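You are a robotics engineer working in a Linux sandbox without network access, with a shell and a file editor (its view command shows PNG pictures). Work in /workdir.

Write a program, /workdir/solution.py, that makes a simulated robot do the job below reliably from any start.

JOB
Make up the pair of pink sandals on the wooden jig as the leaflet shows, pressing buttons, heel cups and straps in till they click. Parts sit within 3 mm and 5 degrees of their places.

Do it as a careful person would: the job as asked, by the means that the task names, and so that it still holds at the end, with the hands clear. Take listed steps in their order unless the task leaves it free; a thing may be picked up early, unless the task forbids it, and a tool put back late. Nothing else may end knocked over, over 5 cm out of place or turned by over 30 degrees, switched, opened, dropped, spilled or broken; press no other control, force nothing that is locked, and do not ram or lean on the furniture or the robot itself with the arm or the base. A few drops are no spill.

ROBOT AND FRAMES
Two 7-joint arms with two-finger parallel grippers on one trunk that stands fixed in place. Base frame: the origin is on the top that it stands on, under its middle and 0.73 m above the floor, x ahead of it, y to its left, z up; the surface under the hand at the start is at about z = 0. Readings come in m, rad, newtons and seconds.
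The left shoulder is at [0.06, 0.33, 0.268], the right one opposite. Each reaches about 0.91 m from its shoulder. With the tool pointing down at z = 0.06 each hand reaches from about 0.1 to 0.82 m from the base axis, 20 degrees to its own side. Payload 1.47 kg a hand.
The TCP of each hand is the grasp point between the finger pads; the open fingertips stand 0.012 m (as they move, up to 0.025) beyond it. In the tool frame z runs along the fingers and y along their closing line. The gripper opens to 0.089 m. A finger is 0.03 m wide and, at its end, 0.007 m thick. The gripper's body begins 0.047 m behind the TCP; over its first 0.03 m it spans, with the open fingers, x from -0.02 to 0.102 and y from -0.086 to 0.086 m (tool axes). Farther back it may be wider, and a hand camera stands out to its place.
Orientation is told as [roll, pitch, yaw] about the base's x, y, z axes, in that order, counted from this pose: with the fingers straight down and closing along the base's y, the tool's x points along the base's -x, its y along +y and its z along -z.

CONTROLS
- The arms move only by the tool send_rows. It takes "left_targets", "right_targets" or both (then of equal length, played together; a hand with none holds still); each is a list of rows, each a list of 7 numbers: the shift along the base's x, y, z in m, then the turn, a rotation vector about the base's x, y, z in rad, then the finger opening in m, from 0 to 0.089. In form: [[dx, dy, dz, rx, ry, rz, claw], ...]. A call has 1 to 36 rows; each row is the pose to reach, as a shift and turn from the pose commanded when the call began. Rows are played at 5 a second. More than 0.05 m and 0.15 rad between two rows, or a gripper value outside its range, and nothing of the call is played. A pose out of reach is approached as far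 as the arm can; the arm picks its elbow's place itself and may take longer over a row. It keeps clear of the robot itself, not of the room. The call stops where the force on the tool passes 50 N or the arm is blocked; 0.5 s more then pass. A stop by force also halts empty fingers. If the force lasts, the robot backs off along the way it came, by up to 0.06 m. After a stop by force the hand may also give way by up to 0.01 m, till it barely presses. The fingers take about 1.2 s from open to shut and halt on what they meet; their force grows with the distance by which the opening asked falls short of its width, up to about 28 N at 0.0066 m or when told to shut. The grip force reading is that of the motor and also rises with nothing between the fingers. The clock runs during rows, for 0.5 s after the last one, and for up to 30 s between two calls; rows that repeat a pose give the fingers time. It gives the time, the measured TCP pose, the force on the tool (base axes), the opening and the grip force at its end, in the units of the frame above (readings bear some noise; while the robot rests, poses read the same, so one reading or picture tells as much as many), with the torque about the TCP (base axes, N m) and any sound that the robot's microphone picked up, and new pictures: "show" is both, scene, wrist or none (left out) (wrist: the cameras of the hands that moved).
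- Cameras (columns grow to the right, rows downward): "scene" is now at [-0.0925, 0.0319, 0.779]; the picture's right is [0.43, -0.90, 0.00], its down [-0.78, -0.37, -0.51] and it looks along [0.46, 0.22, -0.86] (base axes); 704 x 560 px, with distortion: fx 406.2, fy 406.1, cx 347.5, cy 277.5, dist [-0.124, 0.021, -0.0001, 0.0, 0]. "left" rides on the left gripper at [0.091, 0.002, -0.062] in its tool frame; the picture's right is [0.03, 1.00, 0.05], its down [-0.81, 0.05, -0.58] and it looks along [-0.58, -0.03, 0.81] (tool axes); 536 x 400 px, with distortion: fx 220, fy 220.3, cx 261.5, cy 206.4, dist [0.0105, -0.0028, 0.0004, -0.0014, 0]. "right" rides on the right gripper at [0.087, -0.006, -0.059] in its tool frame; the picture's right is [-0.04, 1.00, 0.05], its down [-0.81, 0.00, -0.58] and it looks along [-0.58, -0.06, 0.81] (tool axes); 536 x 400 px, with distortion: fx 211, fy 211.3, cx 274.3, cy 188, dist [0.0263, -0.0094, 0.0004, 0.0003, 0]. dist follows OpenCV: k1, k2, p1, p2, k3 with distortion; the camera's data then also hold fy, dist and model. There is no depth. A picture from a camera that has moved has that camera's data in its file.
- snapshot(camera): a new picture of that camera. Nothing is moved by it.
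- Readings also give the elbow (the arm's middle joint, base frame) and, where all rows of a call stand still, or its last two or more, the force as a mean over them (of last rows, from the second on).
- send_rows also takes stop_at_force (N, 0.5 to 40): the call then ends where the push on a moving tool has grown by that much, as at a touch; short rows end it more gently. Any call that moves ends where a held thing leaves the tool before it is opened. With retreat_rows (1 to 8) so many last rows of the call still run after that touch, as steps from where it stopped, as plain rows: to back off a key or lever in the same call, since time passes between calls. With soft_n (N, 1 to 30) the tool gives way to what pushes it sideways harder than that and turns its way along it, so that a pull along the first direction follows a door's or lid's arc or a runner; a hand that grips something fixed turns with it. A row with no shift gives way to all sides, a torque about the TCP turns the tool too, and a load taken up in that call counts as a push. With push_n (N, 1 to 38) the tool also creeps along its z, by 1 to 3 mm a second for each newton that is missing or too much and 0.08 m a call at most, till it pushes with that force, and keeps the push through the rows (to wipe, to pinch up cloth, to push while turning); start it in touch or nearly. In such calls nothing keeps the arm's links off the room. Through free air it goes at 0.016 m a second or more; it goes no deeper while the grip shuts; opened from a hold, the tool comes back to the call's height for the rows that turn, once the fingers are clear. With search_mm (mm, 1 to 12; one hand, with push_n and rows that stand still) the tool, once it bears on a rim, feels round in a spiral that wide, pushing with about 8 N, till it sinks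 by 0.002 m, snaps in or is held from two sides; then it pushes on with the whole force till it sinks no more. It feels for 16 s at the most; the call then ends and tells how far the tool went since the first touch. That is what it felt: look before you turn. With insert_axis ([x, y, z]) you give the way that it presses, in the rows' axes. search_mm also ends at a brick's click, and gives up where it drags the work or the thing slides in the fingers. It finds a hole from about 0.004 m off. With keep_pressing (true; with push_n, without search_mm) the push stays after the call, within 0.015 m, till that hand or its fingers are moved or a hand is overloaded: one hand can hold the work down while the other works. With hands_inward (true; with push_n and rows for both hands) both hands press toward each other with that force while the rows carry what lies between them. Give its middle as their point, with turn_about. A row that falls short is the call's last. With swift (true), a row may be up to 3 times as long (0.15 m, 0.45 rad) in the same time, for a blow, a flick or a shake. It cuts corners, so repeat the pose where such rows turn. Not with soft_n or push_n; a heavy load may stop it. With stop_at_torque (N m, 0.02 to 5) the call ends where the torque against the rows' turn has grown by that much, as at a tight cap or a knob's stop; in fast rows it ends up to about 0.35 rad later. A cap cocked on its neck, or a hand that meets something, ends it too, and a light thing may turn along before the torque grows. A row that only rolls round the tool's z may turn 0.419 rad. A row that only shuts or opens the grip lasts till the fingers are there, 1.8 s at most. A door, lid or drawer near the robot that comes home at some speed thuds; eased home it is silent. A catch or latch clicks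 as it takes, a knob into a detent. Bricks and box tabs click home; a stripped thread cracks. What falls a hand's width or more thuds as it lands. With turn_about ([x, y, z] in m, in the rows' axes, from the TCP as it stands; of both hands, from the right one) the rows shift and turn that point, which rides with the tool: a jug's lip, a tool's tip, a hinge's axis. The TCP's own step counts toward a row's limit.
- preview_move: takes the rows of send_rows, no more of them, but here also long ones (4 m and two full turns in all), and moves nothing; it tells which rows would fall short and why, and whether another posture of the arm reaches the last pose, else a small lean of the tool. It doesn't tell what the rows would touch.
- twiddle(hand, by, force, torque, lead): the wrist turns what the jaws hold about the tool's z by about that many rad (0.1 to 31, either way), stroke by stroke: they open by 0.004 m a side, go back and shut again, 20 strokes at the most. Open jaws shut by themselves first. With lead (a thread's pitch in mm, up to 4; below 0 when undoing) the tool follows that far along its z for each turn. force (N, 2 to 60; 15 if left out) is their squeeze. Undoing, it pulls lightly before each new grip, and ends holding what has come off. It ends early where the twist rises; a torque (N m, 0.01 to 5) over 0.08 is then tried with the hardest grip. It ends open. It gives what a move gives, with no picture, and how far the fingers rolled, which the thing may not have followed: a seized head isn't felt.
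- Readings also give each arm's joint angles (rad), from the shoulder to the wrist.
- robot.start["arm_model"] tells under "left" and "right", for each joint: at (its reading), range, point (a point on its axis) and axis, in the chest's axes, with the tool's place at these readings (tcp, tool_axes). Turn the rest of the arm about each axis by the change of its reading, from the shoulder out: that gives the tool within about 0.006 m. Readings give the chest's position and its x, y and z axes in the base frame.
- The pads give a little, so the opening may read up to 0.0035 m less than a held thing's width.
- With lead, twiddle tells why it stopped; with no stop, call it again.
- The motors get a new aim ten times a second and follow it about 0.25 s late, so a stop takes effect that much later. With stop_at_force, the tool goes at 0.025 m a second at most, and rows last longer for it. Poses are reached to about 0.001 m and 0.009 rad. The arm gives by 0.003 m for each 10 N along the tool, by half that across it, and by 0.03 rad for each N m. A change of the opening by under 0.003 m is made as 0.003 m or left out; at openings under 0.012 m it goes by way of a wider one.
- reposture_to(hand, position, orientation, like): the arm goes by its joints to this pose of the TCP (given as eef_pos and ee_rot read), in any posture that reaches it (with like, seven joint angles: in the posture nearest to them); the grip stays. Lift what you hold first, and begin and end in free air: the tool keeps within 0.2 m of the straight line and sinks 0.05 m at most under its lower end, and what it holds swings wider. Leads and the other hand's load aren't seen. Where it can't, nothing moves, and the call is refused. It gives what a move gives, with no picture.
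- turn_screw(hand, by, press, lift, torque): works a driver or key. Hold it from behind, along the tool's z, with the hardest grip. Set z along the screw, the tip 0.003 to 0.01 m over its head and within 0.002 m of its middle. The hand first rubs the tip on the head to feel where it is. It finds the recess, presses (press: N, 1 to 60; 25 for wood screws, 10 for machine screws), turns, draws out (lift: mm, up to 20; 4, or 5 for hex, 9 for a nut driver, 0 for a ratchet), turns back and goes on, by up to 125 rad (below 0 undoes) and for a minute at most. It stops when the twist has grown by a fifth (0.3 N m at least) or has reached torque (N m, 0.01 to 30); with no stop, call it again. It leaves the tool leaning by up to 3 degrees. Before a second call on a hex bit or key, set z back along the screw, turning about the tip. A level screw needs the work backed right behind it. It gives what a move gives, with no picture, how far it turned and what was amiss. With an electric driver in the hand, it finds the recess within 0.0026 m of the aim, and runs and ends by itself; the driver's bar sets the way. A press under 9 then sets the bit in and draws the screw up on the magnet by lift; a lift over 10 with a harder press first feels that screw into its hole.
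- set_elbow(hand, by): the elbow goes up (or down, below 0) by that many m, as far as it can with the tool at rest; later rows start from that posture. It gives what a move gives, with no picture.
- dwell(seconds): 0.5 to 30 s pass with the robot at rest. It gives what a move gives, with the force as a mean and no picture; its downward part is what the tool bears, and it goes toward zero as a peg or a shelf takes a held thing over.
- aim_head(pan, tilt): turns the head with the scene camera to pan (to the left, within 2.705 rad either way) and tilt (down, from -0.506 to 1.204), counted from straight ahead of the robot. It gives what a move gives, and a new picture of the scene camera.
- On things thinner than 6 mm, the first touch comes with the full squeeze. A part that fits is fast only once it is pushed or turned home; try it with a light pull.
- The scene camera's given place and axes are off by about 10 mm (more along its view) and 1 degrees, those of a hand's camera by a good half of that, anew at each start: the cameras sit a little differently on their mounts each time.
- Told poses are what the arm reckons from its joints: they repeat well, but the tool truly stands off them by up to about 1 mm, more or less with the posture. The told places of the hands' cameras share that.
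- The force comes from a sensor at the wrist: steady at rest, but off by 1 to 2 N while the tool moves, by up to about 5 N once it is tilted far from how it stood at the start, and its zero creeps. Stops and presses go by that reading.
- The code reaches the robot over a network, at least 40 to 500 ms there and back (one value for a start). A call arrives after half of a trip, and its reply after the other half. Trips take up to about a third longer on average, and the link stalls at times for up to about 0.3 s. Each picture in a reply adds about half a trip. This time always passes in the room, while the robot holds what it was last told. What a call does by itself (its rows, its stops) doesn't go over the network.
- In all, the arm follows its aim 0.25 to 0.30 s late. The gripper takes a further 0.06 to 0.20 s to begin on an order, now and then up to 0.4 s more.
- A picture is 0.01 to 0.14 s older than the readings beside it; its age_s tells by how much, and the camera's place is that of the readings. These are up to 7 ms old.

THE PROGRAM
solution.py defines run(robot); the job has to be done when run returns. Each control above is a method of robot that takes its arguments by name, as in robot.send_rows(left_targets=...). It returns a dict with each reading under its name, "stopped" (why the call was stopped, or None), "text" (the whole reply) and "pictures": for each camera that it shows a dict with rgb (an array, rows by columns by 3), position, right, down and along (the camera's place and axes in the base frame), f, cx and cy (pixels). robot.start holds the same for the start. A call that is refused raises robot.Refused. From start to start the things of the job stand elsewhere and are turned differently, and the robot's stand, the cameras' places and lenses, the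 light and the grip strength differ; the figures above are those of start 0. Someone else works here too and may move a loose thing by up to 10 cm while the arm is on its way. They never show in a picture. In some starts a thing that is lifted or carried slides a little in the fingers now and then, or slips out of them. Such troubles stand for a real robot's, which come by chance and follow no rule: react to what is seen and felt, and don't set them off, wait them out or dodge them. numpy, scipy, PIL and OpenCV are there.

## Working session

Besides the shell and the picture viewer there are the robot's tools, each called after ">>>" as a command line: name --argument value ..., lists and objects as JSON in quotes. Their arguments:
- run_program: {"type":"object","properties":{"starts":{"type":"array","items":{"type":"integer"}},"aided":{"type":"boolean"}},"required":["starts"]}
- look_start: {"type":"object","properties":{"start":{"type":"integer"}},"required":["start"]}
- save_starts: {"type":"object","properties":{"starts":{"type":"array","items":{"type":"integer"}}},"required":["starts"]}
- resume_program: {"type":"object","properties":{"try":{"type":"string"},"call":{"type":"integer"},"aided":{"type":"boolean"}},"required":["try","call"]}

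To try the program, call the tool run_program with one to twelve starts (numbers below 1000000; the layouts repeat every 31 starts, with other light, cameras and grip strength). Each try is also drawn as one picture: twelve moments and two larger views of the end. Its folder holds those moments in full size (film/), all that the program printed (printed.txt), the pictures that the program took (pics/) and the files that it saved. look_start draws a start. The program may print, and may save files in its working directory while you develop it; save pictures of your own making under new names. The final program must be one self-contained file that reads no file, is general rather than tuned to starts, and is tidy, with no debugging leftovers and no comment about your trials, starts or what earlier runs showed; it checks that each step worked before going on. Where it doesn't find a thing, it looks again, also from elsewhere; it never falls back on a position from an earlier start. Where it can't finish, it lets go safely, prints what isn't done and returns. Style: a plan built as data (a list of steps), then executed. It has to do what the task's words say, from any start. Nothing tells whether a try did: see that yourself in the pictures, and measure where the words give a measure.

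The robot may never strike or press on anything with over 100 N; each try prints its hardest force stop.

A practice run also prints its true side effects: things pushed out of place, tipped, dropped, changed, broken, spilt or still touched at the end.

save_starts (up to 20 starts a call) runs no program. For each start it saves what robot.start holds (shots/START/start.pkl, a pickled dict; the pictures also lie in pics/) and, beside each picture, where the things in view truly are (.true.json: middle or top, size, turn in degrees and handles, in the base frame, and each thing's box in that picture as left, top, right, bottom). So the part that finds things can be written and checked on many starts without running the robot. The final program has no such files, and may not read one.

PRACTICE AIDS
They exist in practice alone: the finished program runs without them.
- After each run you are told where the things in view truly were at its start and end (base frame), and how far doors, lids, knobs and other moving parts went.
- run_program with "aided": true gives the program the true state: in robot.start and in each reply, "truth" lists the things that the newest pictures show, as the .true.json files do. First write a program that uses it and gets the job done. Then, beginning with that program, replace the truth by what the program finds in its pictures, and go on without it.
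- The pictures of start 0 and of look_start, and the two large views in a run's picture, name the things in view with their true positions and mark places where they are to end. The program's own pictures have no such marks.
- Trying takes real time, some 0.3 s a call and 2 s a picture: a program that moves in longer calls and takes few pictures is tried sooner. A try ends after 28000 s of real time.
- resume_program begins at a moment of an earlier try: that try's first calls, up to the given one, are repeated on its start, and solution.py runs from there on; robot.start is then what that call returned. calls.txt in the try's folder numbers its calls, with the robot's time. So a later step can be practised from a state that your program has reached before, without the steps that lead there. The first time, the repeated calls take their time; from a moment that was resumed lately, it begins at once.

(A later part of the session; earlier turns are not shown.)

```bash
cd /workdir && ls -la . src dev && cat src/00_head.py src/10_mesh.py src/11_shapes.py
```

```text
.:
total 50452
drwxr-xr-x  9 agent agent     4096 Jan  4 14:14 .
drwxr-xr-x 22 root  root      4096 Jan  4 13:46 ..
-rw-r--r--  1 agent agent     3623 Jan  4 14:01 ba.py
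-rw-r--r--  1 agent agent      349 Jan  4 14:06 build.py
-rw-r--r--  1 agent agent  9012544 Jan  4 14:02 cal_0.pkl
-rw-r--r--  1 agent agent 15450134 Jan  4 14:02 cal_1.pkl
-rw-r--r--  1 agent agent 11587614 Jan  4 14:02 cal_14.pkl
-rw-r--r--  1 agent agent 15450155 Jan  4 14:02 cal_28.pkl
drwxr-xr-x  2 agent agent     4096 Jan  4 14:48 dev
-rw-r--r--  1 agent agent      185 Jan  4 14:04 ed.py
-rw-r--r--  1 agent agent        0 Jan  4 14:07 log.txt
-rw-r--r--  1 agent agent      507 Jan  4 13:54 lst.py
-rw-r--r--  1 agent agent     4908 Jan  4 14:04 mfit.py
-rw-r--r--  1 agent agent      663 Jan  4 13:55 mos.py
drwxr-xr-x  2 agent agent     4096 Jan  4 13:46 pics
-rw-r--r--  1 agent agent      774 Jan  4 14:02 rect.py
-rw-r--r--  1 agent agent      837 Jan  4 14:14 rp.py
drwxr-xr-x 13 agent agent     4096 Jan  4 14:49 runs
drwxr-xr-x 33 agent agent     4096 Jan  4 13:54 shots
-rw-r--r--  1 agent agent    43151 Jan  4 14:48 solution.py
drwxr-xr-x  2 agent agent     4096 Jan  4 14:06 src
drwxr-xr-x  3 agent agent     4096 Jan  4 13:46 start0
-rw-r--r--  1 agent agent     3221 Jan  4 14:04 t1.py
-rw-r--r--  1 agent agent     2199 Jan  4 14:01 t2.py
-rw-r--r--  1 agent agent     2532 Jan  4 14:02 t3.py
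-rw-r--r--  1 agent agent     1881 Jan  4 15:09 t4.py
drwxr-xr-x  2 agent agent     4096 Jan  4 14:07 v
-rw-r--r--  1 agent agent     4786 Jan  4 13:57 xlib.py

dev:
total 36
drwxr-xr-x 2 agent agent  4096 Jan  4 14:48 .
drwxr-xr-x 9 agent agent  4096 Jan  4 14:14 ..
-rw-r--r-- 1 agent agent  6854 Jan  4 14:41 mech.py
-rw-r--r-- 1 agent agent 10502 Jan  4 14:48 mech2.py
-rw-r--r-- 1 agent agent  1245 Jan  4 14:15 rec.py
-rw-r--r-- 1 agent agent  1445 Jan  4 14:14 replay.py

src:
total 48
drwxr-xr-x 2 agent agent 4096 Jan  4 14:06 .
drwxr-xr-x 9 agent agent 4096 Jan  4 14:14 ..
-rw-r--r-- 1 agent agent 2058 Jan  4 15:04 00_head.py
-rw-r--r-- 1 agent agent 3611 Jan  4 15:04 10_mesh.py
-rw-r--r-- 1 agent agent 6061 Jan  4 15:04 11_shapes.py
-rw-r--r-- 1 agent agent 8149 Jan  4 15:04 20_arm.py
-rw-r--r-- 1 agent agent 6722 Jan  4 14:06 25_view.py
-rw-r--r-- 1 agent agent 6901 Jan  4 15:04 30_fit.py
"""Makes up the pair of pink sandals on the wooden jig.

The hand cameras are calibrated from a survey of the bench. Every part is then found by fitting its
shape to the pictures, measured again in the fingers, set on its seat and checked there. The left
hand assembles; the right one hands over what lies beyond the left one's reach.
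"""
import itertools

import cv2
import numpy as np
from scipy import ndimage
from scipy.optimize import least_squares
from scipy.spatial.transform import Rotation

MM, DEG = 0.001, np.pi / 180
X, Y, Z = np.eye(3)
norm = np.linalg.norm


# ---------------------------------------------------------------- poses (4 x 4 matrices)

def rot(vector):
    return cv2.Rodrigues(np.array(vector, float))[0]


def rotvec(matrix):
    return Rotation.from_matrix(matrix[:3, :3]).as_rotvec()


def frame(place=(0, 0, 0), axes=np.eye(3)):
    pose = np.eye(4)
    pose[:3, :3], pose[:3, 3] = axes, place
    return pose


def inv(pose):
    return frame(-pose[:3, :3].T @ pose[:3, 3], pose[:3, :3].T)


def apply(pose, points):
    return np.asarray(points) @ pose[:3, :3].T + pose[:3, 3]


def nudged(pose, step):
    """The pose shifted by step[:3] and turned about its origin by step[3:], in base axes."""
    return frame(pose[:3, 3] + step[:3], rot(step[3:6]) @ pose[:3, :3])


def gap(goal, pose):
    """The step that nudges pose into goal."""
    return np.r_[goal[:3, 3] - pose[:3, 3], rotvec(goal[:3, :3] @ pose[:3, :3].T)]


def raised(pose, height):
    return frame(pose[:3, 3] + Z * height, pose[:3, :3])


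def at_height(pose, height):
    return raised(pose, height - pose[2, 3])


def unit(vectors):
    return vectors / np.maximum(norm(vectors, axis=-1, keepdims=True), 1e-12)


def levelling(up):
    """The shortest turn that makes this direction vertical."""
    axis = np.cross(up, Z)
    return rot((unit(axis) if norm(axis) > 1e-6 else Y) * np.arctan2(norm(axis), up[2]))


def bearing(vector):
    return np.arctan2(vector[1], vector[0])


def wrapped(angle):
    return (angle + np.pi) % (2 * np.pi) - np.pi


# ---------------------------------------------------------------- shapes

# For each material, the mix of red, green and blue in which it stands out from what lies around it.
CHANNELS = {"pink": (.6, -1, .4), "teal": (-.8, .6, .2), "cork": (.8, 0, -.8), "cream": (.5, .3, -.3),
            "black": (-.7, -.7, -.6), "white": (0, .4, .3), "gold": (.3, .4, -.7), "hole": (-.3, -.3, 0),
            "wood": (.8, 0, -.8), "line": (-.6, -.6, 0), "unseen": (0, 0, 0)}
MATERIALS = list(CHANNELS)
MIXES = np.array(list(CHANNELS.values()), np.float32)


class Shape:
    """A rigid thing, given in mm: lofts through convex sections, and level marks.

    A loft is of one material, or has one for each side of its sections. A mark runs anticlockwise,
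    seen from the side that it faces.
    """

    def __init__(self, lofts, marks=()):
        points, faces, stuff = [], [], []
        for material, sections in lofts:
            sections = np.array(sections, float)
            count, corners = sections.shape[:2]
            index = np.arange(count * corners).reshape(count, corners)
            beside = np.roll(index, -1, 1)
            loft = [np.stack([index[:-1], beside[:-1], beside[1:]], -1).reshape(-1, 3),
                    np.stack([index[:-1], beside[1:], index[1:]], -1).reshape(-1, 3),
                    [index[0, [0, k + 1, k]] for k in range(1, corners - 1)],
                    [index[-1, [0, k, k + 1]] for k in range(1, corners - 1)]]
            loft, flat = np.vstack(loft), sections.reshape(-1, 3)
            if np.linalg.det(flat[loft]).sum() < 0:
                loft = loft[:, ::-1]
            faces += list(loft + len(points))
            coat = np.resize([MATERIALS.index(name) for name in material.split()], corners)
            stuff += list(coat) * (2 * count - 2) + [coat[0]] * (2 * corners - 4)
            points += list(flat)
        self.solid = np.array(points) * MM
        sides = {}
        for number, face in enumerate(faces):
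            for k in range(3):
                sides[face[k - 1], face[k]] = number
        edges = [(a, b, face, sides[b, a], stuff[face]) for (a, b), face in sides.items() if a < b]
        for material, loop in marks:
            index = len(points) + np.arange(len(loop))
            upward = int(np.cross(loop, np.roll(loop, -1, 0))[:, 2].sum() > 0)
            edges += [(a, b, -1, upward, MATERIALS.index(material)) for a, b in zip(index, np.roll(index, -1))]
            points += list(loop)
        self.points, self.faces, self.stuff = np.array(points) * MM, np.array(faces), np.array(stuff)
        self.edges = np.array(edges)
        a, b, c = self.points[self.faces].transpose(1, 0, 2)
        normals = unit(np.cross(b - a, c - a))
        self.creases = (normals[self.edges[:, 2]] * normals[self.edges[:, 3]]).sum(1) < 0.4
        self.middle = (self.solid.min(0) + self.solid.max(0)) / 2
        self.radius = norm(self.solid - self.middle, axis=1).max()
        areas = np.cumsum(norm(np.cross(b - a, c - a), axis=1))
        drawn = np.searchsorted(areas, (np.arange(500) + 0.5) / 500 * areas[-1])
        shares = np.random.default_rng(0).dirichlet((1, 1, 1), len(drawn))
        self.skin, self.skin_stuff = np.einsum("nk,nkj->nj", shares, self.points[self.faces[drawn]]), self.stuff[drawn]


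def oblong(x, y, z, length, width):
    return [(x + i * length / 2, y + j * width / 2, z) for i, j in ((1, 1), (-1, 1), (-1, -1), (1, -1))]


def circle(x, y, z, radius, corners=16):
    return [(x + radius * np.cos(a), y + radius * np.sin(a), z)
            for a in np.arange(corners) * 2 * np.pi / corners + np.pi / 2]


# The kit at scale 1, in mm, for the left sandal: x runs from the heel to the toe, y to the outer side.
OUTLINE = np.array([
    (-87.3, 1.0), (-85.2, 11.5), (-79.4, 20.4), (-70.5, 26.4), (-60, 27.9), (-45, 28.4), (-30, 29.3),
    (-15, 29.8), (-2, 31.1), (12, 33.5), (28, 35.2), (43, 34.8), (57.1, 30.8), (70.3, 23.2), (80.4, 13.6),
    (85.8, 4.6), (87.7, -4), (85.7, -12.9), (79.3, -21.4), (68.2, -29), (55.1, -33.6), (41, -35.3),
    (27, -33.9), (12, -30.1), (0.1, -26), (-9, -23.5), (-17, -23), (-30, -24.3), (-45, -25.8), (-60, -26.3),
    (-70.6, -25.1), (-79.7, -18.8), (-85.3, -9.7)])
THICKNESS = {"jig": 14.0, "outsole": 8.3, "midsole": 12.8, "footbed": 8.8}
DOWELS, DOWEL_TOP = [(-58.1, 0.7), (18.3, 0.7)], 36.4
JIG_SIZE, SANDAL_OFFSET = (210.3, 236.2), 59.95
PINS, PIN_HEIGHT = [(-91.5, 1), (-61.7, 32), (-61.7, -30.5), (36.5, 39.3), (36.5, -39.3), (92, -4)], 11
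TAB_DEPTH, CUP_RADIUS, CUP_TAB = 7.6, 20.85, 17.85
STRAPS = {"buckle strap": dict(at=(-6.8, 3.25), span=20.87, rise=35.9, top=44.5),
          "flower strap": dict(at=(42.15, -0.2), span=28.68, rise=23.6, top=33.6)}
SOLES = ("outsole", "midsole", "footbed")
UPPERS = ("heel cup", "buckle strap", "flower strap")
LEFT, RIGHT = SIDES = 1, -1


def outline(side):
    """The sole's rim as a smooth loop that begins and ends at the heel."""
    ahead = np.roll(OUTLINE, -1, 0)
    halfway = (9 * (OUTLINE + ahead) - np.roll(OUTLINE, 1, 0) - np.roll(ahead, -1, 0)) / 16
    return np.stack([halfway, ahead], 1).reshape(-1, 2) * (1, side)


def sole_shape(kind, side):
    rim, top = outline(side), THICKNESS[kind]
    body = [[(*a, 0), (*a, top), (*b, top), (*b, 0)] for a, b in zip(rim[:len(OUTLINE)], rim[::-1])]
    if kind == "outsole":
        profile = (top, 3.05), (DOWEL_TOP - 2.5, 3.05), (DOWEL_TOP, 2)
        dowels = [("white", [circle(x, y * side, z, radius, 10) for z, radius in profile]) for x, y in DOWELS]
        return Shape([("black", body)] + dowels)
    holes = [circle(x, y * side, top, 3.35) for x, y in DOWELS]
    if kind == "footbed":
        x, y = DOWELS[0]
        holes.append(oblong(x - CUP_RADIUS, y * side, top, 3.8, 10.8))
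        for sign in (1, -1):
            holes.append(oblong(x + CUP_TAB, y * side + sign * CUP_RADIUS, top, 10.8, 3.8))
            holes += [oblong(strap["at"][0], strap["at"][1] * side + sign * strap["span"], top, 14.8, 3.8)
                      for strap in STRAPS.values()]
    return Shape([("cork" if kind == "midsole" else "cream", body)], [("hole", hole) for hole in holes])


def jig_shape():
    top = THICKNESS["jig"]
    lines = [("line", [(x, y + side * SANDAL_OFFSET, top) for x, y in outline(side)[::-side]]) for side in SIDES]
    pins = [("unseen", [circle(x, (y + SANDAL_OFFSET) * side, z, 3, 6) for z in (top, top + PIN_HEIGHT)])
            for x, y in PINS for side in SIDES]
    return Shape([("wood", [oblong(-0.3, 0, z, *JIG_SIZE) for z in (0, top)])] + pins, lines)


def tab(x, y, length, width):
    taper = (2.6, 2) if length > width else (2, 2.6)
    return "pink", [oblong(x, y, 0, length, width), oblong(x, y, -4.6, length, width),
                    oblong(x, y, -TAB_DEPTH, length - taper[0], width - taper[1])]


def strap_shape(kind):
    span, rise, top = (STRAPS[kind][key] for key in ("span", "rise", "top"))
    angles = np.linspace(0, np.pi, 23)
    arch = np.c_[np.cos(angles), np.sin(angles)]
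    arch /= (abs(arch) ** 2.5).sum(1, keepdims=True) ** 0.4
    normals = unit(np.sign(arch) * abs(arch) ** 1.5 / (span, rise))
    band = [[(x, *(point + normal * out)) for x, out, _ in oblong(0, 0, 0, 19, 4.2)]
            for point, normal in zip(arch * (span, rise), normals)]
    if kind == "buckle strap":
        ornament = "gold", [oblong(0, 0, z, 17.9, 19.3) for z in (37, top)]
    else:
        ornament = "white", [circle(0, 0, z, radius, 12) for z, radius in ((25.9, 10.6), (32.2, 10.6), (top, 8.2))]
    return Shape([("pink", band), ornament, tab(0, span, 13.9, 3.3), tab(0, -span, 13.9, 3.3)])


def cup_shape():
    angles = np.r_[0, 0, np.linspace(0, np.pi, 15), np.pi, np.pi] + np.pi / 2
    normals = np.c_[np.cos(angles), np.sin(angles)]
    path = normals * CUP_RADIUS + np.outer(np.r_[24, 12, np.zeros(15), 12, 24], (1, 0))
    heights = np.interp(path[:, 0], (-CUP_RADIUS, 0, 24), (34.2, 30.4, 18.6))
    wall = [[(*(point + normal * out), z)
             for z, out in ((0, -2), (0, 2), (top, 1.8), (top + 1, 1.2), (top + 1, -1.2), (top, -1.8))]
            for point, normal, top in zip(path, normals, heights)]
    return Shape([("pink pink white white white pink", wall), tab(-CUP_RADIUS, 0, 3.2, 10),
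                  tab(CUP_TAB, CUP_RADIUS, 10, 3.2), tab(CUP_TAB, -CUP_RADIUS, 10, 3.2)])


def button_shape():
    profile = (0, 11.6), (7, 11.6), (9, 8), (9.7, 3)
    return Shape([("teal", [circle(0, 0, z, radius, 20) for z, radius in profile])],
                 [("hole", circle(0, 0, 0, 3.35)[::-1])])


# Shapes by kind and side; the side is 0 for parts that fit either sandal.
SHAPES = {(kind, side): sole_shape(kind, side) for kind in SOLES for side in SIDES}
SHAPES.update({(kind, 0): strap_shape(kind) for kind in STRAPS})
SHAPES.update({("heel cup", 0): cup_shape(), ("button", 0): button_shape(), ("jig", 0): jig_shape()})

WIDE_OPEN = 0.089


def fingertip(opening):
    """How far beyond the TCP the fingers end: they swing forward on their links as they close."""
    return np.sqrt(0.055 ** 2 - (opening / 2 - 0.009) ** 2) - 0.030


def hand_shape(opening):
    """What the gripper hides from its own camera, in the tool's frame."""
    tip, inner = fingertip(opening) / MM, opening / MM / 2
    lofts = [("unseen", [oblong(0, 0, -44, 44, 70), oblong(0, 0, -70, 70, 100), oblong(0, 0, -130, 80, 110)])]
    for sign in (1, -1):
        profile = (tip + 1.5, 0, 8), (tip - 18, 0, 10), (tip - 30, 0, 17), (tip - 52, 0, 35), (tip - 68, -20, 35)
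        finger = [oblong(0, sign * (inner + (a + b) / 2), z, 33, b - a + 1) for z, a, b in profile]
        lofts.append(("unseen", finger + [oblong(0, sign * 35, -95, 33, 60)]))
    return Shape(lofts)
```

```bash
cd /workdir && cat src/20_arm.py src/25_view.py src/30_fit.py
```

```text
# ---------------------------------------------------------------- arms

DOWN = np.diag([-1.0, 1.0, -1.0])
GIVE = 0.4 * MM  # how far the tool yields to each newton


class Setback(Exception):
    """An action did not go as it should; the step is begun again from a fresh look."""


class Arm:
    """One arm with its camera. Poses are true ones: the readings, corrected by the calibration."""

    def __init__(self, robot, name):
        self.robot, self.name = robot, name
        start = robot.start
        chest = frame(start["chest position"], np.array(start["chest axes"]).T)
        model = start["arm_model"][name]
        self.zero, self.limits = np.array(model["at"]), np.array(model["range"]).T + [[0.07], [-0.07]]
        self.pivots, self.axes = apply(chest, model["point"]), unit(model["axis"] @ chest[:3, :3].T)
        self.home = chest @ frame(model["tcp"], rot(rotvec(np.array(model["tool_axes"]).T)))
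        self.shoulder = self.pivots[0]
        self.joint_errors, self.gains = np.zeros(7), np.ones(3, np.float32)
        self.clicks = self.free_readings = 0
        self.read(start)
        self.aim, self.claw = self.told, min(self.opening, WIDE_OPEN)
        self.mount = self.told_mount = inv(self.told) @ told_camera(start["pictures"][name])

    def read(self, reply):
        self.joints = np.array(reply[self.name + "_joint angles"])
        turn = Rotation.from_euler("xyz", reply[self.name + "_ee_rot"]).as_matrix()
        self.told = frame(reply[self.name + "_eef_pos"], turn @ DOWN)
        self.opening, self.force = reply[self.name + "_width"], np.array(reply[self.name + "_ft_force"])
        self.stopped = reply["stopped"]
        self.clicks += any(sound in str(reply.get("heard")) for sound in ("snap", "click"))

    @property
    def pose(self):
        return nudged(self.told, self.chain(self.joints)[2] @ self.joint_errors)

    def chain(self, joints):
        """The tool's pose, the joints' places and the Jacobian at these joint angles."""
        turn, shift, pivots, axes = np.eye(3), np.zeros(3), np.zeros((7, 3)), np.zeros((7, 3))
        for k in range(7):
            pivots[k], axes[k] = turn @ self.pivots[k] + shift, turn @ self.axes[k]
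            turn = turn @ rot(self.axes[k] * (joints[k] - self.zero[k]))
            shift = pivots[k] - turn @ self.pivots[k]
        tool = frame(shift, turn) @ self.home
        return tool, pivots, np.r_[np.cross(axes, tool[:3, 3] - pivots).T, axes.T]

    def solve(self, goal, joints):
        """Joint angles for the goal, found from the given ones with the elbow kept up; or None."""
        low, high = self.limits
        joints = np.clip(joints, low, high)
        for count in range(40):
            tool, _, jacobian = self.chain(joints)
            weights = np.array([1, 1, 1, .2, .2, .2])
            error, jacobian = gap(goal, tool) * weights, jacobian * weights[:, None]
            wish = -0.5 * joints[2] * np.eye(7)[2] * (count < 20)
            for _ in range(2):
                step = wish + jacobian.T @ np.linalg.solve(jacobian @ jacobian.T + 1e-4 * np.eye(6),
                                                           error - jacobian @ wish)
                held = ((joints <= low) & (step < 0)) | ((joints >= high) & (step > 0))
                jacobian[:, held] = 0
            if abs(step).max() < 0.002:
                break
            joints = np.clip(joints + step * min(1, 0.5 / abs(step).max()), low, high)
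        return joints if norm(error) < 0.001 and joints[3] > 0.62 and abs(joints[4]) < 2.2 else None

    def stretch(self, goal):
        """About how far the wrist is from the shoulder with the tool at the goal."""
        knuckle = apply(goal, (0, 0, -0.247)) - self.shoulder
        outward = unit(knuckle * (1, 1, 0))
        return norm(knuckle - 0.076 * unit(outward - goal[:3, 2] * (outward @ goal[:3, 2])))

    def posture(self, goal):
        """Comfortable joint angles for the goal, or None."""
        if not 0.1 < self.stretch(goal) < 0.66:
            return None
        heading = bearing(apply(goal, (0, 0, -0.247)) - self.shoulder)
        seed = np.array([heading * self.axes[0, 2], 0.2, 0, 2, 0, 1.2, 0])
        roll = wrapped(bearing(goal[:3, 0]) - bearing(self.chain(seed)[0][:3, 0]))
        roll *= np.sign(self.chain(seed)[2][5, 6])
        rolls = [roll] if abs(roll) < 2.2 else [roll, roll - np.sign(roll) * 2 * np.pi]
        found = [self.solve(goal, np.r_[seed[:6], roll]) for roll in rolls]
        found = [joints for joints in found if joints is not None]
        return min(found, key=lambda q: abs(q[2]) + 0.06 * abs(q[6] - self.joints[6]), default=None)

    def aims(self, legs, pace):
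        """Aims at even steps along each leg, which is a pose to go straight to or a curve of poses."""
        error = self.chain(self.joints)[2] @ self.joint_errors
        aims = [self.aim]
        for leg in legs:
            knots = [aims[-1]] + [nudged(pose, -error) for pose in np.reshape(leg, (-1, 4, 4))]
            steps = np.array([gap(b, a) for a, b in itertools.pairwise(knots)])
            lengths = np.maximum(norm(steps[:, :3], axis=1) / pace, norm(steps[:, 3:], axis=1) / 0.145) + 1e-6
            ends = np.r_[0, np.cumsum(lengths)]
            for station in np.linspace(0, ends[-1], int(ends[-1]) + 2)[1:]:
                k = np.searchsorted(ends, station) - 1
                aims.append(nudged(knots[k], steps[k] * (station - ends[k]) / lengths[k]))
        return aims[1:] or aims

    def rows(self, aims):
        """The aims as the robot takes them; turns count on beyond a half turn."""
        rows, last = [], np.zeros(3)
        for aim in aims:
            shift, turn = np.split(gap(aim, self.aim), 2)
            last = turn - 2 * np.pi * unit(turn) * (norm(turn - last) > np.pi)
            rows.append([*shift.tolist(), *last.tolist(), self.claw])
        return {self.name + "_targets": rows}

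    def move(self, *legs, claw=None, pace=0.048, rest=0, **options):
        """Moves along the legs, then stands for rest rows; tells whether it got through without a stop."""
        if claw is not None:
            self.claw = float(np.clip(claw, 0, WIDE_OPEN))
        aims = self.aims(legs, pace)
        aims += aims[-1:] * rest
        for first in range(0, len(aims), 36):
            batch = aims[first:first + 36]
            self.read(self.robot.send_rows(**self.rows(batch), **options))
            self.track(batch[-1], self.stopped or "push_n" in options)
            if self.stopped:
                return False
        return True

    def track(self, aim, diverted):
        """Keeps up with the commanded pose, which the robot doesn't tell: a mean of where the free tool stands."""
        lag = gap(self.told, aim)
        if diverted or norm(lag[:3]) > 0.02:
            self.aim, self.free_readings = nudged(self.told, np.r_[-GIVE * self.force, 0, 0, 0]), 0
        elif norm(self.force) < 3:
            self.free_readings += 1
            self.aim = nudged(aim, lag / min(self.free_readings, 5))
        else:
            self.aim = aim

    def can_follow(self, *legs):
        aims = self.aims(legs, 0.048)
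        return "fall short" not in self.robot.preview_move(**self.rows(aims[::-(len(aims) // 36 + 1)][::-1]))["text"]

    def swing(self, goal, joints):
        """Goes to the goal by the joints, into the posture nearest to the given one."""
        angles = Rotation.from_matrix(goal[:3, :3] @ DOWN).as_euler("xyz")
        self.read(self.robot.reposture_to(hand=self.name, position=goal[:3, 3].tolist(),
                                          orientation=angles.tolist(), like=joints.tolist()))
        self.aim, self.free_readings = goal, 2

    def facing(self, target, distance, yaw, lean):
        """The tool pose in which the camera looks at the target, leaning from straight down toward yaw."""
        axis = self.mount[:3, 2]
        turn = rot(Z * yaw) @ rot(Y * (np.arctan2(-axis[0], axis[2]) - lean)) @ DOWN
        return frame(target - turn @ apply(self.mount, Z * distance), turn)

    def look(self):
        return View(self, self.robot.snapshot(camera=self.name)["pictures"][self.name])


# ---------------------------------------------------------------- pictures and calibration

def told_camera(picture):
    return frame(picture["position"], rot(rotvec(np.c_[picture["right"], picture["down"], picture["along"]])))


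class View:
    """A hand camera's picture, freed of lens distortion, and where it was taken from."""

    def __init__(self, arm, picture):
        self.arm, self.opening = arm, arm.opening
        self.lens = np.array([[picture["f"], 0, picture["cx"] - 0.5],
                              [0, picture.get("fy", picture["f"]), picture["cy"] - 0.5], [0, 0, 1]])
        height, width = picture["rgb"].shape[:2]
        warp = cv2.initUndistortRectifyMap(self.lens, np.array(picture.get("dist", np.zeros(5))), None,
                                           self.lens, (width, height), cv2.CV_32FC1)
        self.raw = cv2.remap(picture["rgb"], *warp, cv2.INTER_CUBIC, borderMode=cv2.BORDER_REPLICATE)
        self.filled = (warp[0] > 0) & (warp[0] < width - 1) & (warp[1] > 0) & (warp[1] < height - 1)
        self.told = told_camera(picture) @ inv(arm.told_mount)
        self.jacobian = arm.chain(arm.joints)[2]
        self.features = None
        self.update()

    def update(self):
        """Takes up the arm's present calibration."""
        self.tool = nudged(self.told, self.jacobian @ self.arm.joint_errors)
        self.pose = self.tool @ self.arm.mount
        self.eye = self.pose[:3, 3]
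        self.rgb = cv2.GaussianBlur(self.raw * self.arm.gains, (0, 0), 0.6)
        free = self.filled & (self.shadow(hand_shape(self.opening), self.tool, 1) == 0)
        self.free = cv2.erode(free.astype(np.uint8), np.ones((5, 5)), borderValue=0)

    def project(self, points):
        seen = (points - self.eye) @ (self.pose[:3, :3] @ self.lens.T)
        return seen[..., :2] / np.maximum(seen[..., 2:], 1e-3)

    def rays(self, pixels):
        return np.c_[pixels, np.ones(len(pixels))] @ np.linalg.inv(self.lens).T @ self.pose[:3, :3].T

    def shows(self, pixels):
        shown = (pixels > 0).all(-1) & (pixels < np.array(self.free.shape[::-1]) - 1).all(-1)
        columns, rows = pixels[shown].round().astype(int).T
        shown[shown] = self.free[rows, columns] > 0
        return shown

    def shadow(self, shape, pose, scale):
        """The pixels that the shape would cover."""
        mask = np.zeros(self.raw.shape[:2], np.uint8)
        points = apply(pose, shape.points * scale)
        front = np.linalg.det((points - self.eye)[shape.faces]) < 0
        for corners in (self.project(points).clip(-2000, 2000) * 8).round().astype(np.int32)[shape.faces[front]]:
            cv2.fillConvexPoly(mask, corners, 1, shift=3)
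        return mask


def feature_tracks(views):
    """Spots seen in three views or more: for each sighting its view, its spot and its camera ray."""
    for view in views:
        if view.features is None:
            sift = cv2.SIFT_create(nfeatures=1000, contrastThreshold=0.012, enable_precise_upscale=True)
            spots, looks = sift.detectAndCompute(cv2.cvtColor(view.raw, cv2.COLOR_RGB2GRAY), view.free)
            rays = view.rays(np.array([spot.pt for spot in spots])) @ view.pose[:3, :3]
            view.features = rays, np.sqrt(looks / looks.sum(1, keepdims=True))
    groups = {}
    for (i, one), (j, other) in itertools.combinations(enumerate(views), 2):
        likeness = one.features[1] @ other.features[1].T
        a, b = np.arange(len(likeness)), likeness.argmax(1)
        clear = (likeness.argmax(0)[b] == a) & (1 - likeness[a, b] < 0.65 * (1 - np.partition(likeness, -2)[:, -2]))
        a, b = a[clear], b[clear]
        u, v = one.features[0][a] @ one.pose[:3, :3].T, other.features[0][b] @ other.pose[:3, :3].T
        across, base = np.cross(u, v), other.eye - one.eye
        depths = [(np.cross(base, ray) * across).sum(1) / ((across ** 2).sum(1) + 1e-12) for ray in (v, u)]
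        meet = (abs(unit(across) @ base) < 0.03) & (np.minimum(*depths) > 0.06) & (np.maximum(*depths) < 0.8)
        for p, q in zip(a[meet], b[meet]):
            group = groups.get((i, p), {(i, p)}) | groups.get((j, q), {(j, q)})
            groups.update(dict.fromkeys(group, group))
    tracks = sorted({tuple(sorted(group)) for group in groups.values()})
    tracks = [track for track in tracks if 3 <= len(track) == len(dict(track))]
    if len(tracks) < 30:
        raise Setback("the pictures have too little in common to calibrate the cameras")
    seen_in, spot, number = np.array([(i, k, p) for k, track in enumerate(tracks) for i, p in track]).T
    return seen_in, spot, np.array([views[i].features[0][p] for i, p in zip(seen_in, number)])


def calibrate(arms, views):
    """Finds how each camera sits on its hand and how far the joints misread; returns the spots located."""
    seen_in, spot, rays = feature_tracks(views)
    spreads = np.r_[[0.02] * 3, [0.03] * 3, [0.0008] * 7]
    firsts = np.flatnonzero(np.diff(spot, prepend=-1))

    def settings(state):
        return {arm: (nudged(arm.told_mount, values[:6]), values[6:])
                for arm, values in zip(arms, state.reshape(len(arms), -1) * spreads)}

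    def locate(state):
        setting = settings(state)
        cameras = np.array([nudged(view.told, view.jacobian @ setting[view.arm][1]) @ setting[view.arm][0]
                            for view in views])[seen_in]
        turns, eyes = cameras[:, :3, :3], cameras[:, :3, 3]
        sight = unit(np.einsum("nij,nj->ni", turns, rays))
        across = (np.eye(3) - sight[:, :, None] * sight[:, None]) * ((weights / depths) ** 2)[:, None, None]
        hold = np.add.reduceat(across, firsts) + 1e-9 * np.eye(3)
        places = np.linalg.solve(hold, np.add.reduceat(across @ eyes[:, :, None], firsts))[:, :, 0]
        seen = np.einsum("nji,nj->ni", turns, places[spot] - eyes)
        depth = np.maximum(seen[:, 2], 0.03)
        return (seen[:, :2] / depth[:, None] - rays[:, :2]) * views[0].lens[0, 0], depth, places, hold

    state, weights, depths = np.zeros(len(arms) * len(spreads)), np.ones(len(spot)), np.full(len(spot), 0.3)
    for spread in (16, 8, 4, 2, 1, .6, .5):
        misses, depths, _, _ = locate(state)
        weights = (1 + (misses ** 2).sum(1) / spread ** 2) ** -0.5
        state = least_squares(lambda s: np.r_[(locate(s)[0] * weights[:, None]).ravel(), 0.4 * s], state,
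                              max_nfev=3).x
    for arm, (mount, joint_errors) in settings(state).items():
        arm.mount, arm.joint_errors = mount, joint_errors
    for view in views:
        view.update()
    misses, _, places, hold = locate(state)
    agreed = np.add.reduceat(norm(misses, axis=1) < 0.8, firsts) >= 3
    return places[agreed & (np.linalg.eigvalsh(hold)[:, 0] > 0.3)]


# ---------------------------------------------------------------- fitting shapes to pictures

def first_hits(rays, triangles):
    """For rays from the origin: at what multiple each first meets a triangle, and which one."""
    a, b, c = triangles.transpose(1, 0, 2)
    walls = np.cross(a, b), np.cross(b, c), np.cross(c, a)
    volume = (walls[0] * c).sum(1)
    facing = np.flatnonzero(volume < 0)
    if not len(facing):
        return np.full(len(rays), np.inf), np.zeros(len(rays), int)
    u, v, w = (rays @ wall[facing].T for wall in walls)
    reach = np.where((u <= 0) & (v <= 0) & (w <= 0), volume[facing] / np.minimum(u + v + w, -1e-20), np.inf)
    return reach.min(1), facing[reach.argmin(1)]


class Contour:
    """Points along those edges of a shape that a view shows, about three pixels apart."""

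    def __init__(self, view, shape, pose, scale, screens):
        self.view = view
        seen = apply(pose, shape.points * scale) - view.eye
        triangles = seen[shape.faces]
        front = np.linalg.det(triangles) < 0
        a, b, left, right, stuff = shape.edges.T
        mark = left < 0
        rim = front[left] != front[right]
        seam = (shape.stuff[left] != shape.stuff[right]) & ~rim
        flip = np.where(rim, front[right], shape.stuff[right] > shape.stuff[left])
        stuff = np.where(flip, shape.stuff[right], stuff)
        drawn = np.where(mark, (seen[a] @ pose[:3, 2] < 0) == right, rim | ((shape.creases | seam) & front[left]))
        depth = seen @ view.pose[:3, 2]
        drawn &= (np.minimum(depth[a], depth[b]) > 0.02) & (stuff != MATERIALS.index("unseen"))
        a, b = np.where(flip, b, a)[drawn], np.where(flip, a, b)[drawn]
        pixels = view.project(seen + view.eye)
        along = pixels[b] - pixels[a]
        ends = np.r_[0, np.cumsum(np.minimum(norm(along, axis=1), 400))]
        stations = np.arange(1, ends[-1], max(3, ends[-1] / 450))
        edge = np.searchsorted(ends, stations) - 1
        share = ((stations - ends[edge]) / (ends[edge + 1] - ends[edge]))[:, None]
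        points = shape.points[a[edge]] * (1 - share) + shape.points[b[edge]] * share
        outward = unit(along[edge]) @ [[0, 1], [-1, 0]]
        stuff, mark, rim = stuff[drawn][edge], (mark | seam)[drawn][edge], rim[drawn][edge]
        rays = apply(pose, points * scale) - view.eye
        pixels = view.project(rays + view.eye)
        keep = view.shows(pixels)
        keep[keep] = first_hits(rays[keep], triangles)[0] > 0.994
        beyond = view.rays(pixels + 1.5 * outward) * (rays @ view.pose[:3, 2])[:, None]
        for screen in screens:
            for probe in (beyond, 2 * rays - beyond):
                keep[keep] = first_hits(probe[keep], screen - view.eye)[0] > 0.97
        reach, face = first_hits(beyond[keep], triangles)
        self.points, self.outward, self.stuff = points[keep], outward[keep], stuff[keep]
        self.signed = mark[keep] | (rim[keep] & (np.isinf(reach) | (shape.stuff[face] != self.stuff)))
        self.pixels = pixels[keep]

    def search(self, span):
        """Looks across the contour for the picture's edges: sets their offsets and their clarity."""
        steps = np.arange(-span - 2, span + 2.1, 0.5)
        spots = self.pixels[:, None] + steps[:, None] * self.outward[:, None]
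        aside = (self.outward @ [[0, 1], [-1, 0]])[:, None]
        colours = sum(cv2.remap(self.view.rgb, (spots + k * aside).astype(np.float32), None, cv2.INTER_LINEAR,
                                borderMode=cv2.BORDER_REPLICATE) for k in (-1, 0, 1)) / 3
        mix = np.where(self.signed[:, None], MIXES[self.stuff], (.4, .3, .2))
        level = (colours * mix[:, None]).sum(2)
        fall = level[:, 1:-5] + level[:, 2:-4] - level[:, 4:-2] - level[:, 5:-1]
        ridge = 2 * level[:, 3:-3] - 2 * np.maximum(level[:, :-6], level[:, 6:])
        line = (self.stuff == MATERIALS.index("line"))[:, None]
        strength = np.where(line, ridge, np.where(self.signed[:, None], fall, abs(fall)))
        crest = np.where(line, 2 * level[:, 3:-3] - level[:, :-6] - level[:, 6:], strength)
        light = colours.mean((1, 2))[:, None] + 25
        clarity = np.tanh(np.maximum(strength[:, 1:-1] - 3, 0) / (0.2 * light))
        before, peak, after = crest[:, :-2], crest[:, 1:-1], crest[:, 2:]
        clarity *= (peak >= before) & (peak > after)
        steps = steps[4:-4]
        best = np.arange(len(level)), (clarity / (1 + (steps / span) ** 2)).argmax(1)
        bend = np.minimum(before[best] - 2 * peak[best] + after[best], -1e-6)
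        self.offsets = steps[best[1]] + np.clip(0.25 * (before[best] - after[best]) / bend, -.25, .25)
        self.clarity = clarity[best]

    def misses(self, pose, scale):
        pixels = self.view.project(apply(pose, self.points * scale))
        return ((pixels - self.pixels) * self.outward).sum(1) - self.offsets


def contours(views, shape, pose, scale, span, screens=()):
    found = [Contour(view, shape, pose, scale, screens) for view in views]
    found = [contour for contour in found if len(contour.points) > 5]
    for contour in found:
        contour.search(span)
    return found


class Fit:
    """The pose in which a shape's edges best meet those in the views.

    slack: how far the guess may be off, as shifts and turns along the given axes, then in scale.
    score: the share of the shape's visible edges that the pictures bear out.
    """

    def __init__(self, views, shape, guess, scale, slack, spans=(7, 4, 2.5, 1.5), screens=(), axes=np.eye(3)):
        def posed(state):
            step = state * slack
            return nudged(guess, np.r_[axes @ step[:3], axes @ step[3:6]]), scale * (1 + step[6])

        def misses(state):
            return np.concatenate([contour.misses(*posed(state)) for contour in found])

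        slack, state = np.array(slack, float), np.zeros(7)
        self.pose, self.scale, self.score, self.count = guess, scale, 0.0, 0
        for span in spans:
            found = contours(views, shape, *posed(state), span, screens)
            if not found:
                return
            clarity = np.concatenate([contour.clarity for contour in found])
            trust = np.concatenate([np.where(contour.signed, 1, 0.4) for contour in found])
            miss = misses(state)
            slope = np.stack([(misses(state + 0.01 * e) - miss) / 0.01 for e in np.eye(7)], 1)
            step = np.zeros(7)
            for spread in span * np.array([1, .6, .4, .3, .25, .25]):
                weight = clarity * trust / (1 + ((miss + slope @ step) / spread) ** 2)
                step = -np.linalg.solve(slope.T * weight @ slope + np.eye(7), slope.T @ (weight * miss) + state)
            state = state + step
        met = np.minimum(clarity * 3, 1) * np.exp(-(misses(state) / 0.8) ** 2)
        self.pose, self.scale = posed(state)
        self.score, self.count = (met * trust).sum() / trust.sum(), len(met)
```

```bash
cd /workdir && cat build.py ed.py rp.py dev/rec.py dev/replay.py lst.py
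```

```text
import glob,sys
# build.py [-n MAXPREFIX] [dev files...]
a=sys.argv[1:]; top='99'
if a[:1]==['-n']: top=a[1]; a=a[2:]
s=''.join(open(f).read() for f in sorted(glob.glob('src/*.py')) if f[4:6]<=top).rstrip('\n')+'\n'
for f in a: s+='\n\n'+open(f).read()
open('solution.py','w').write(s); compile(s,'solution.py','exec'); print(s.count('\n'),'lines')
def sub(f,*pairs):
    s=open(f).read()
    for a,b in zip(pairs[::2],pairs[1::2]):
        assert s.count(a)==1,(f,s.count(a),a[:70])
        s=s.replace(a,b)
    open(f,'w').write(s)
import pickle,sys,cv2,numpy as np
def load(run):
    out=[];f=open(f'runs/{run}/rec.pkl','rb')
    while True:
        try: r=pickle.load(f)
        except Exception: break
        if not isinstance(r[2],str): out.append(r)
    return out
if __name__=='__main__':
    # rp.py run cols scale calls...
    R=load(sys.argv[1]);cols=int(sys.argv[2]);sc=float(sys.argv[3]);ims=[]
    for n in map(int,sys.argv[4:]):
        while not R[n][2].get('pictures'): n-=1
        im=list(R[n][2]['pictures'].values())[0]['rgb'][...,::-1].copy();im=cv2.resize(im,(int(536*sc),int(400*sc)),interpolation=cv2.INTER_CUBIC if sc>1 else cv2.INTER_AREA)
        cv2.putText(im,str(n),(4,16),0,.55,(0,255,255),2);ims.append(im)
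    ims+=[ims[0]*0]*(-len(ims)%cols);cv2.imwrite('v/a.png',np.vstack([np.hstack(ims[i:i+cols]) for i in range(0,len(ims),cols)]))
import pickle, time, traceback
np.set_printoptions(suppress=True, precision=2, linewidth=200)
LOG = open('log.txt', 'w')
def log(*a):
    print(f'[{Rec.n} t{Rec.t:.0f}]', *a, file=LOG, flush=True)
class Rec:
    n = 0; t = 0
    def __init__(s, r):
        s.r = r; s.start = r.start; s.Refused = r.Refused; s.f = open('rec.pkl', 'wb'); pickle.dump(('start', {}, dict(r.start)), s.f); Rec.truth = r.start.get('truth'); Rec.last = r.start
    def __getattr__(s, name):
        def call(**kw):
            try: r = getattr(s.r, name)(**kw)
            except s.r.Refused as e:
                pickle.dump((name, kw, str(e)), s.f); log('REFUSED', name, str(e)); raise
            Rec.n += 1; Rec.t = r.get('t', Rec.t); pickle.dump((name, kw, dict(r)), s.f); s.f.flush()
            if r.get('pictures'): Rec.truth = r.get('truth')
            if 't' in r:
                Rec.last = r
                extra = [l for l in r['text'].split('\n') if not l.startswith(('t:', 'left_', 'right_', 'chest', 'head', 'stops so', 'left joints', 'right joints'))]
                if extra: log('  >', ' | '.join(extra)[:260])
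            elif name == 'preview_move' and 'short' in r['text']: log('  >', r['text'][:200])
            return r
        return call
import pickle,sys,glob,time
from rp import load
for f in sorted(glob.glob('src/*.py')): exec(open(f).read())
np.set_printoptions(suppress=True,precision=2,linewidth=200)
def replay(run,ncal):
    R=load(run)
    class Rb: start=R[0][2]
    arms={n:Arm(Rb,n) for n in('left','right')};V={}
    for n,(name,kw,r) in enumerate(R):
        if 't' in r:
            for a in arms.values(): a.read(r)
        if name=='snapshot' and kw['camera'] in arms: V[n]=View(arms[kw['camera']],r['pictures'][kw['camera']]);V[n].truth=r.get('truth');V[n].n=n
    cloud=calibrate(list(arms.values()),list(V.values())[:ncal])
    for v in V.values(): v.update()
    return R,arms,V,cloud
def overlay(V,shape,pose,scale,size=400,screens=()):
    out=[]
    for v in V:
        u=v.project(apply(pose,shape.points*scale)).clip([0,0],[536,400]);c=(u.min(0)+u.max(0))/2;r=np.ptp(u,axis=0).max()/2+6;k=size/2/r
        M=np.array([[k,0,size/2-k*c[0]],[0,k,size/2-k*c[1]]]);im=cv2.warpAffine(v.raw[...,::-1].copy(),M,(size,size),flags=cv2.INTER_CUBIC)
        for q in contours([v],shape,pose,scale,2,screens):
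            for p,sg in zip(q.pixels,q.signed): cv2.circle(im,tuple(np.round((M@np.r_[p,1])*8).astype(int)),8,(0,255,0) if sg else (255,255,0),-1,cv2.LINE_AA,3)
        out.append(im)
    return out
def sheet(ims,f='v/a.png',cols=4):
    ims=ims+[ims[0]*0]*(-len(ims)%cols);cv2.imwrite(f,np.vstack([np.hstack(ims[i:i+cols]) for i in range(0,len(ims),cols)]))
import json,sys,pickle
for s in map(int,sys.argv[1:]):
    d=json.load(open(f'shots/{s}/pics/000_scene.true.json'))
    p=pickle.load(open(f'shots/{s}/start.pkl','rb'))
    print('== start',s,[k for k in d if k not in('things',)],p['left_eef_pos'],p['right_eef_pos'],p['head pan, tilt'])
    for t in d['things']:
        print('  %-22s'%t['name'],t['centre'],t['size'],t['yaw'],t['tilt'],t['foot_top_z'],{k:v for k,v in t.items() if k not in('name','centre','size','yaw','tilt','foot_top_z','box')} or '')
```

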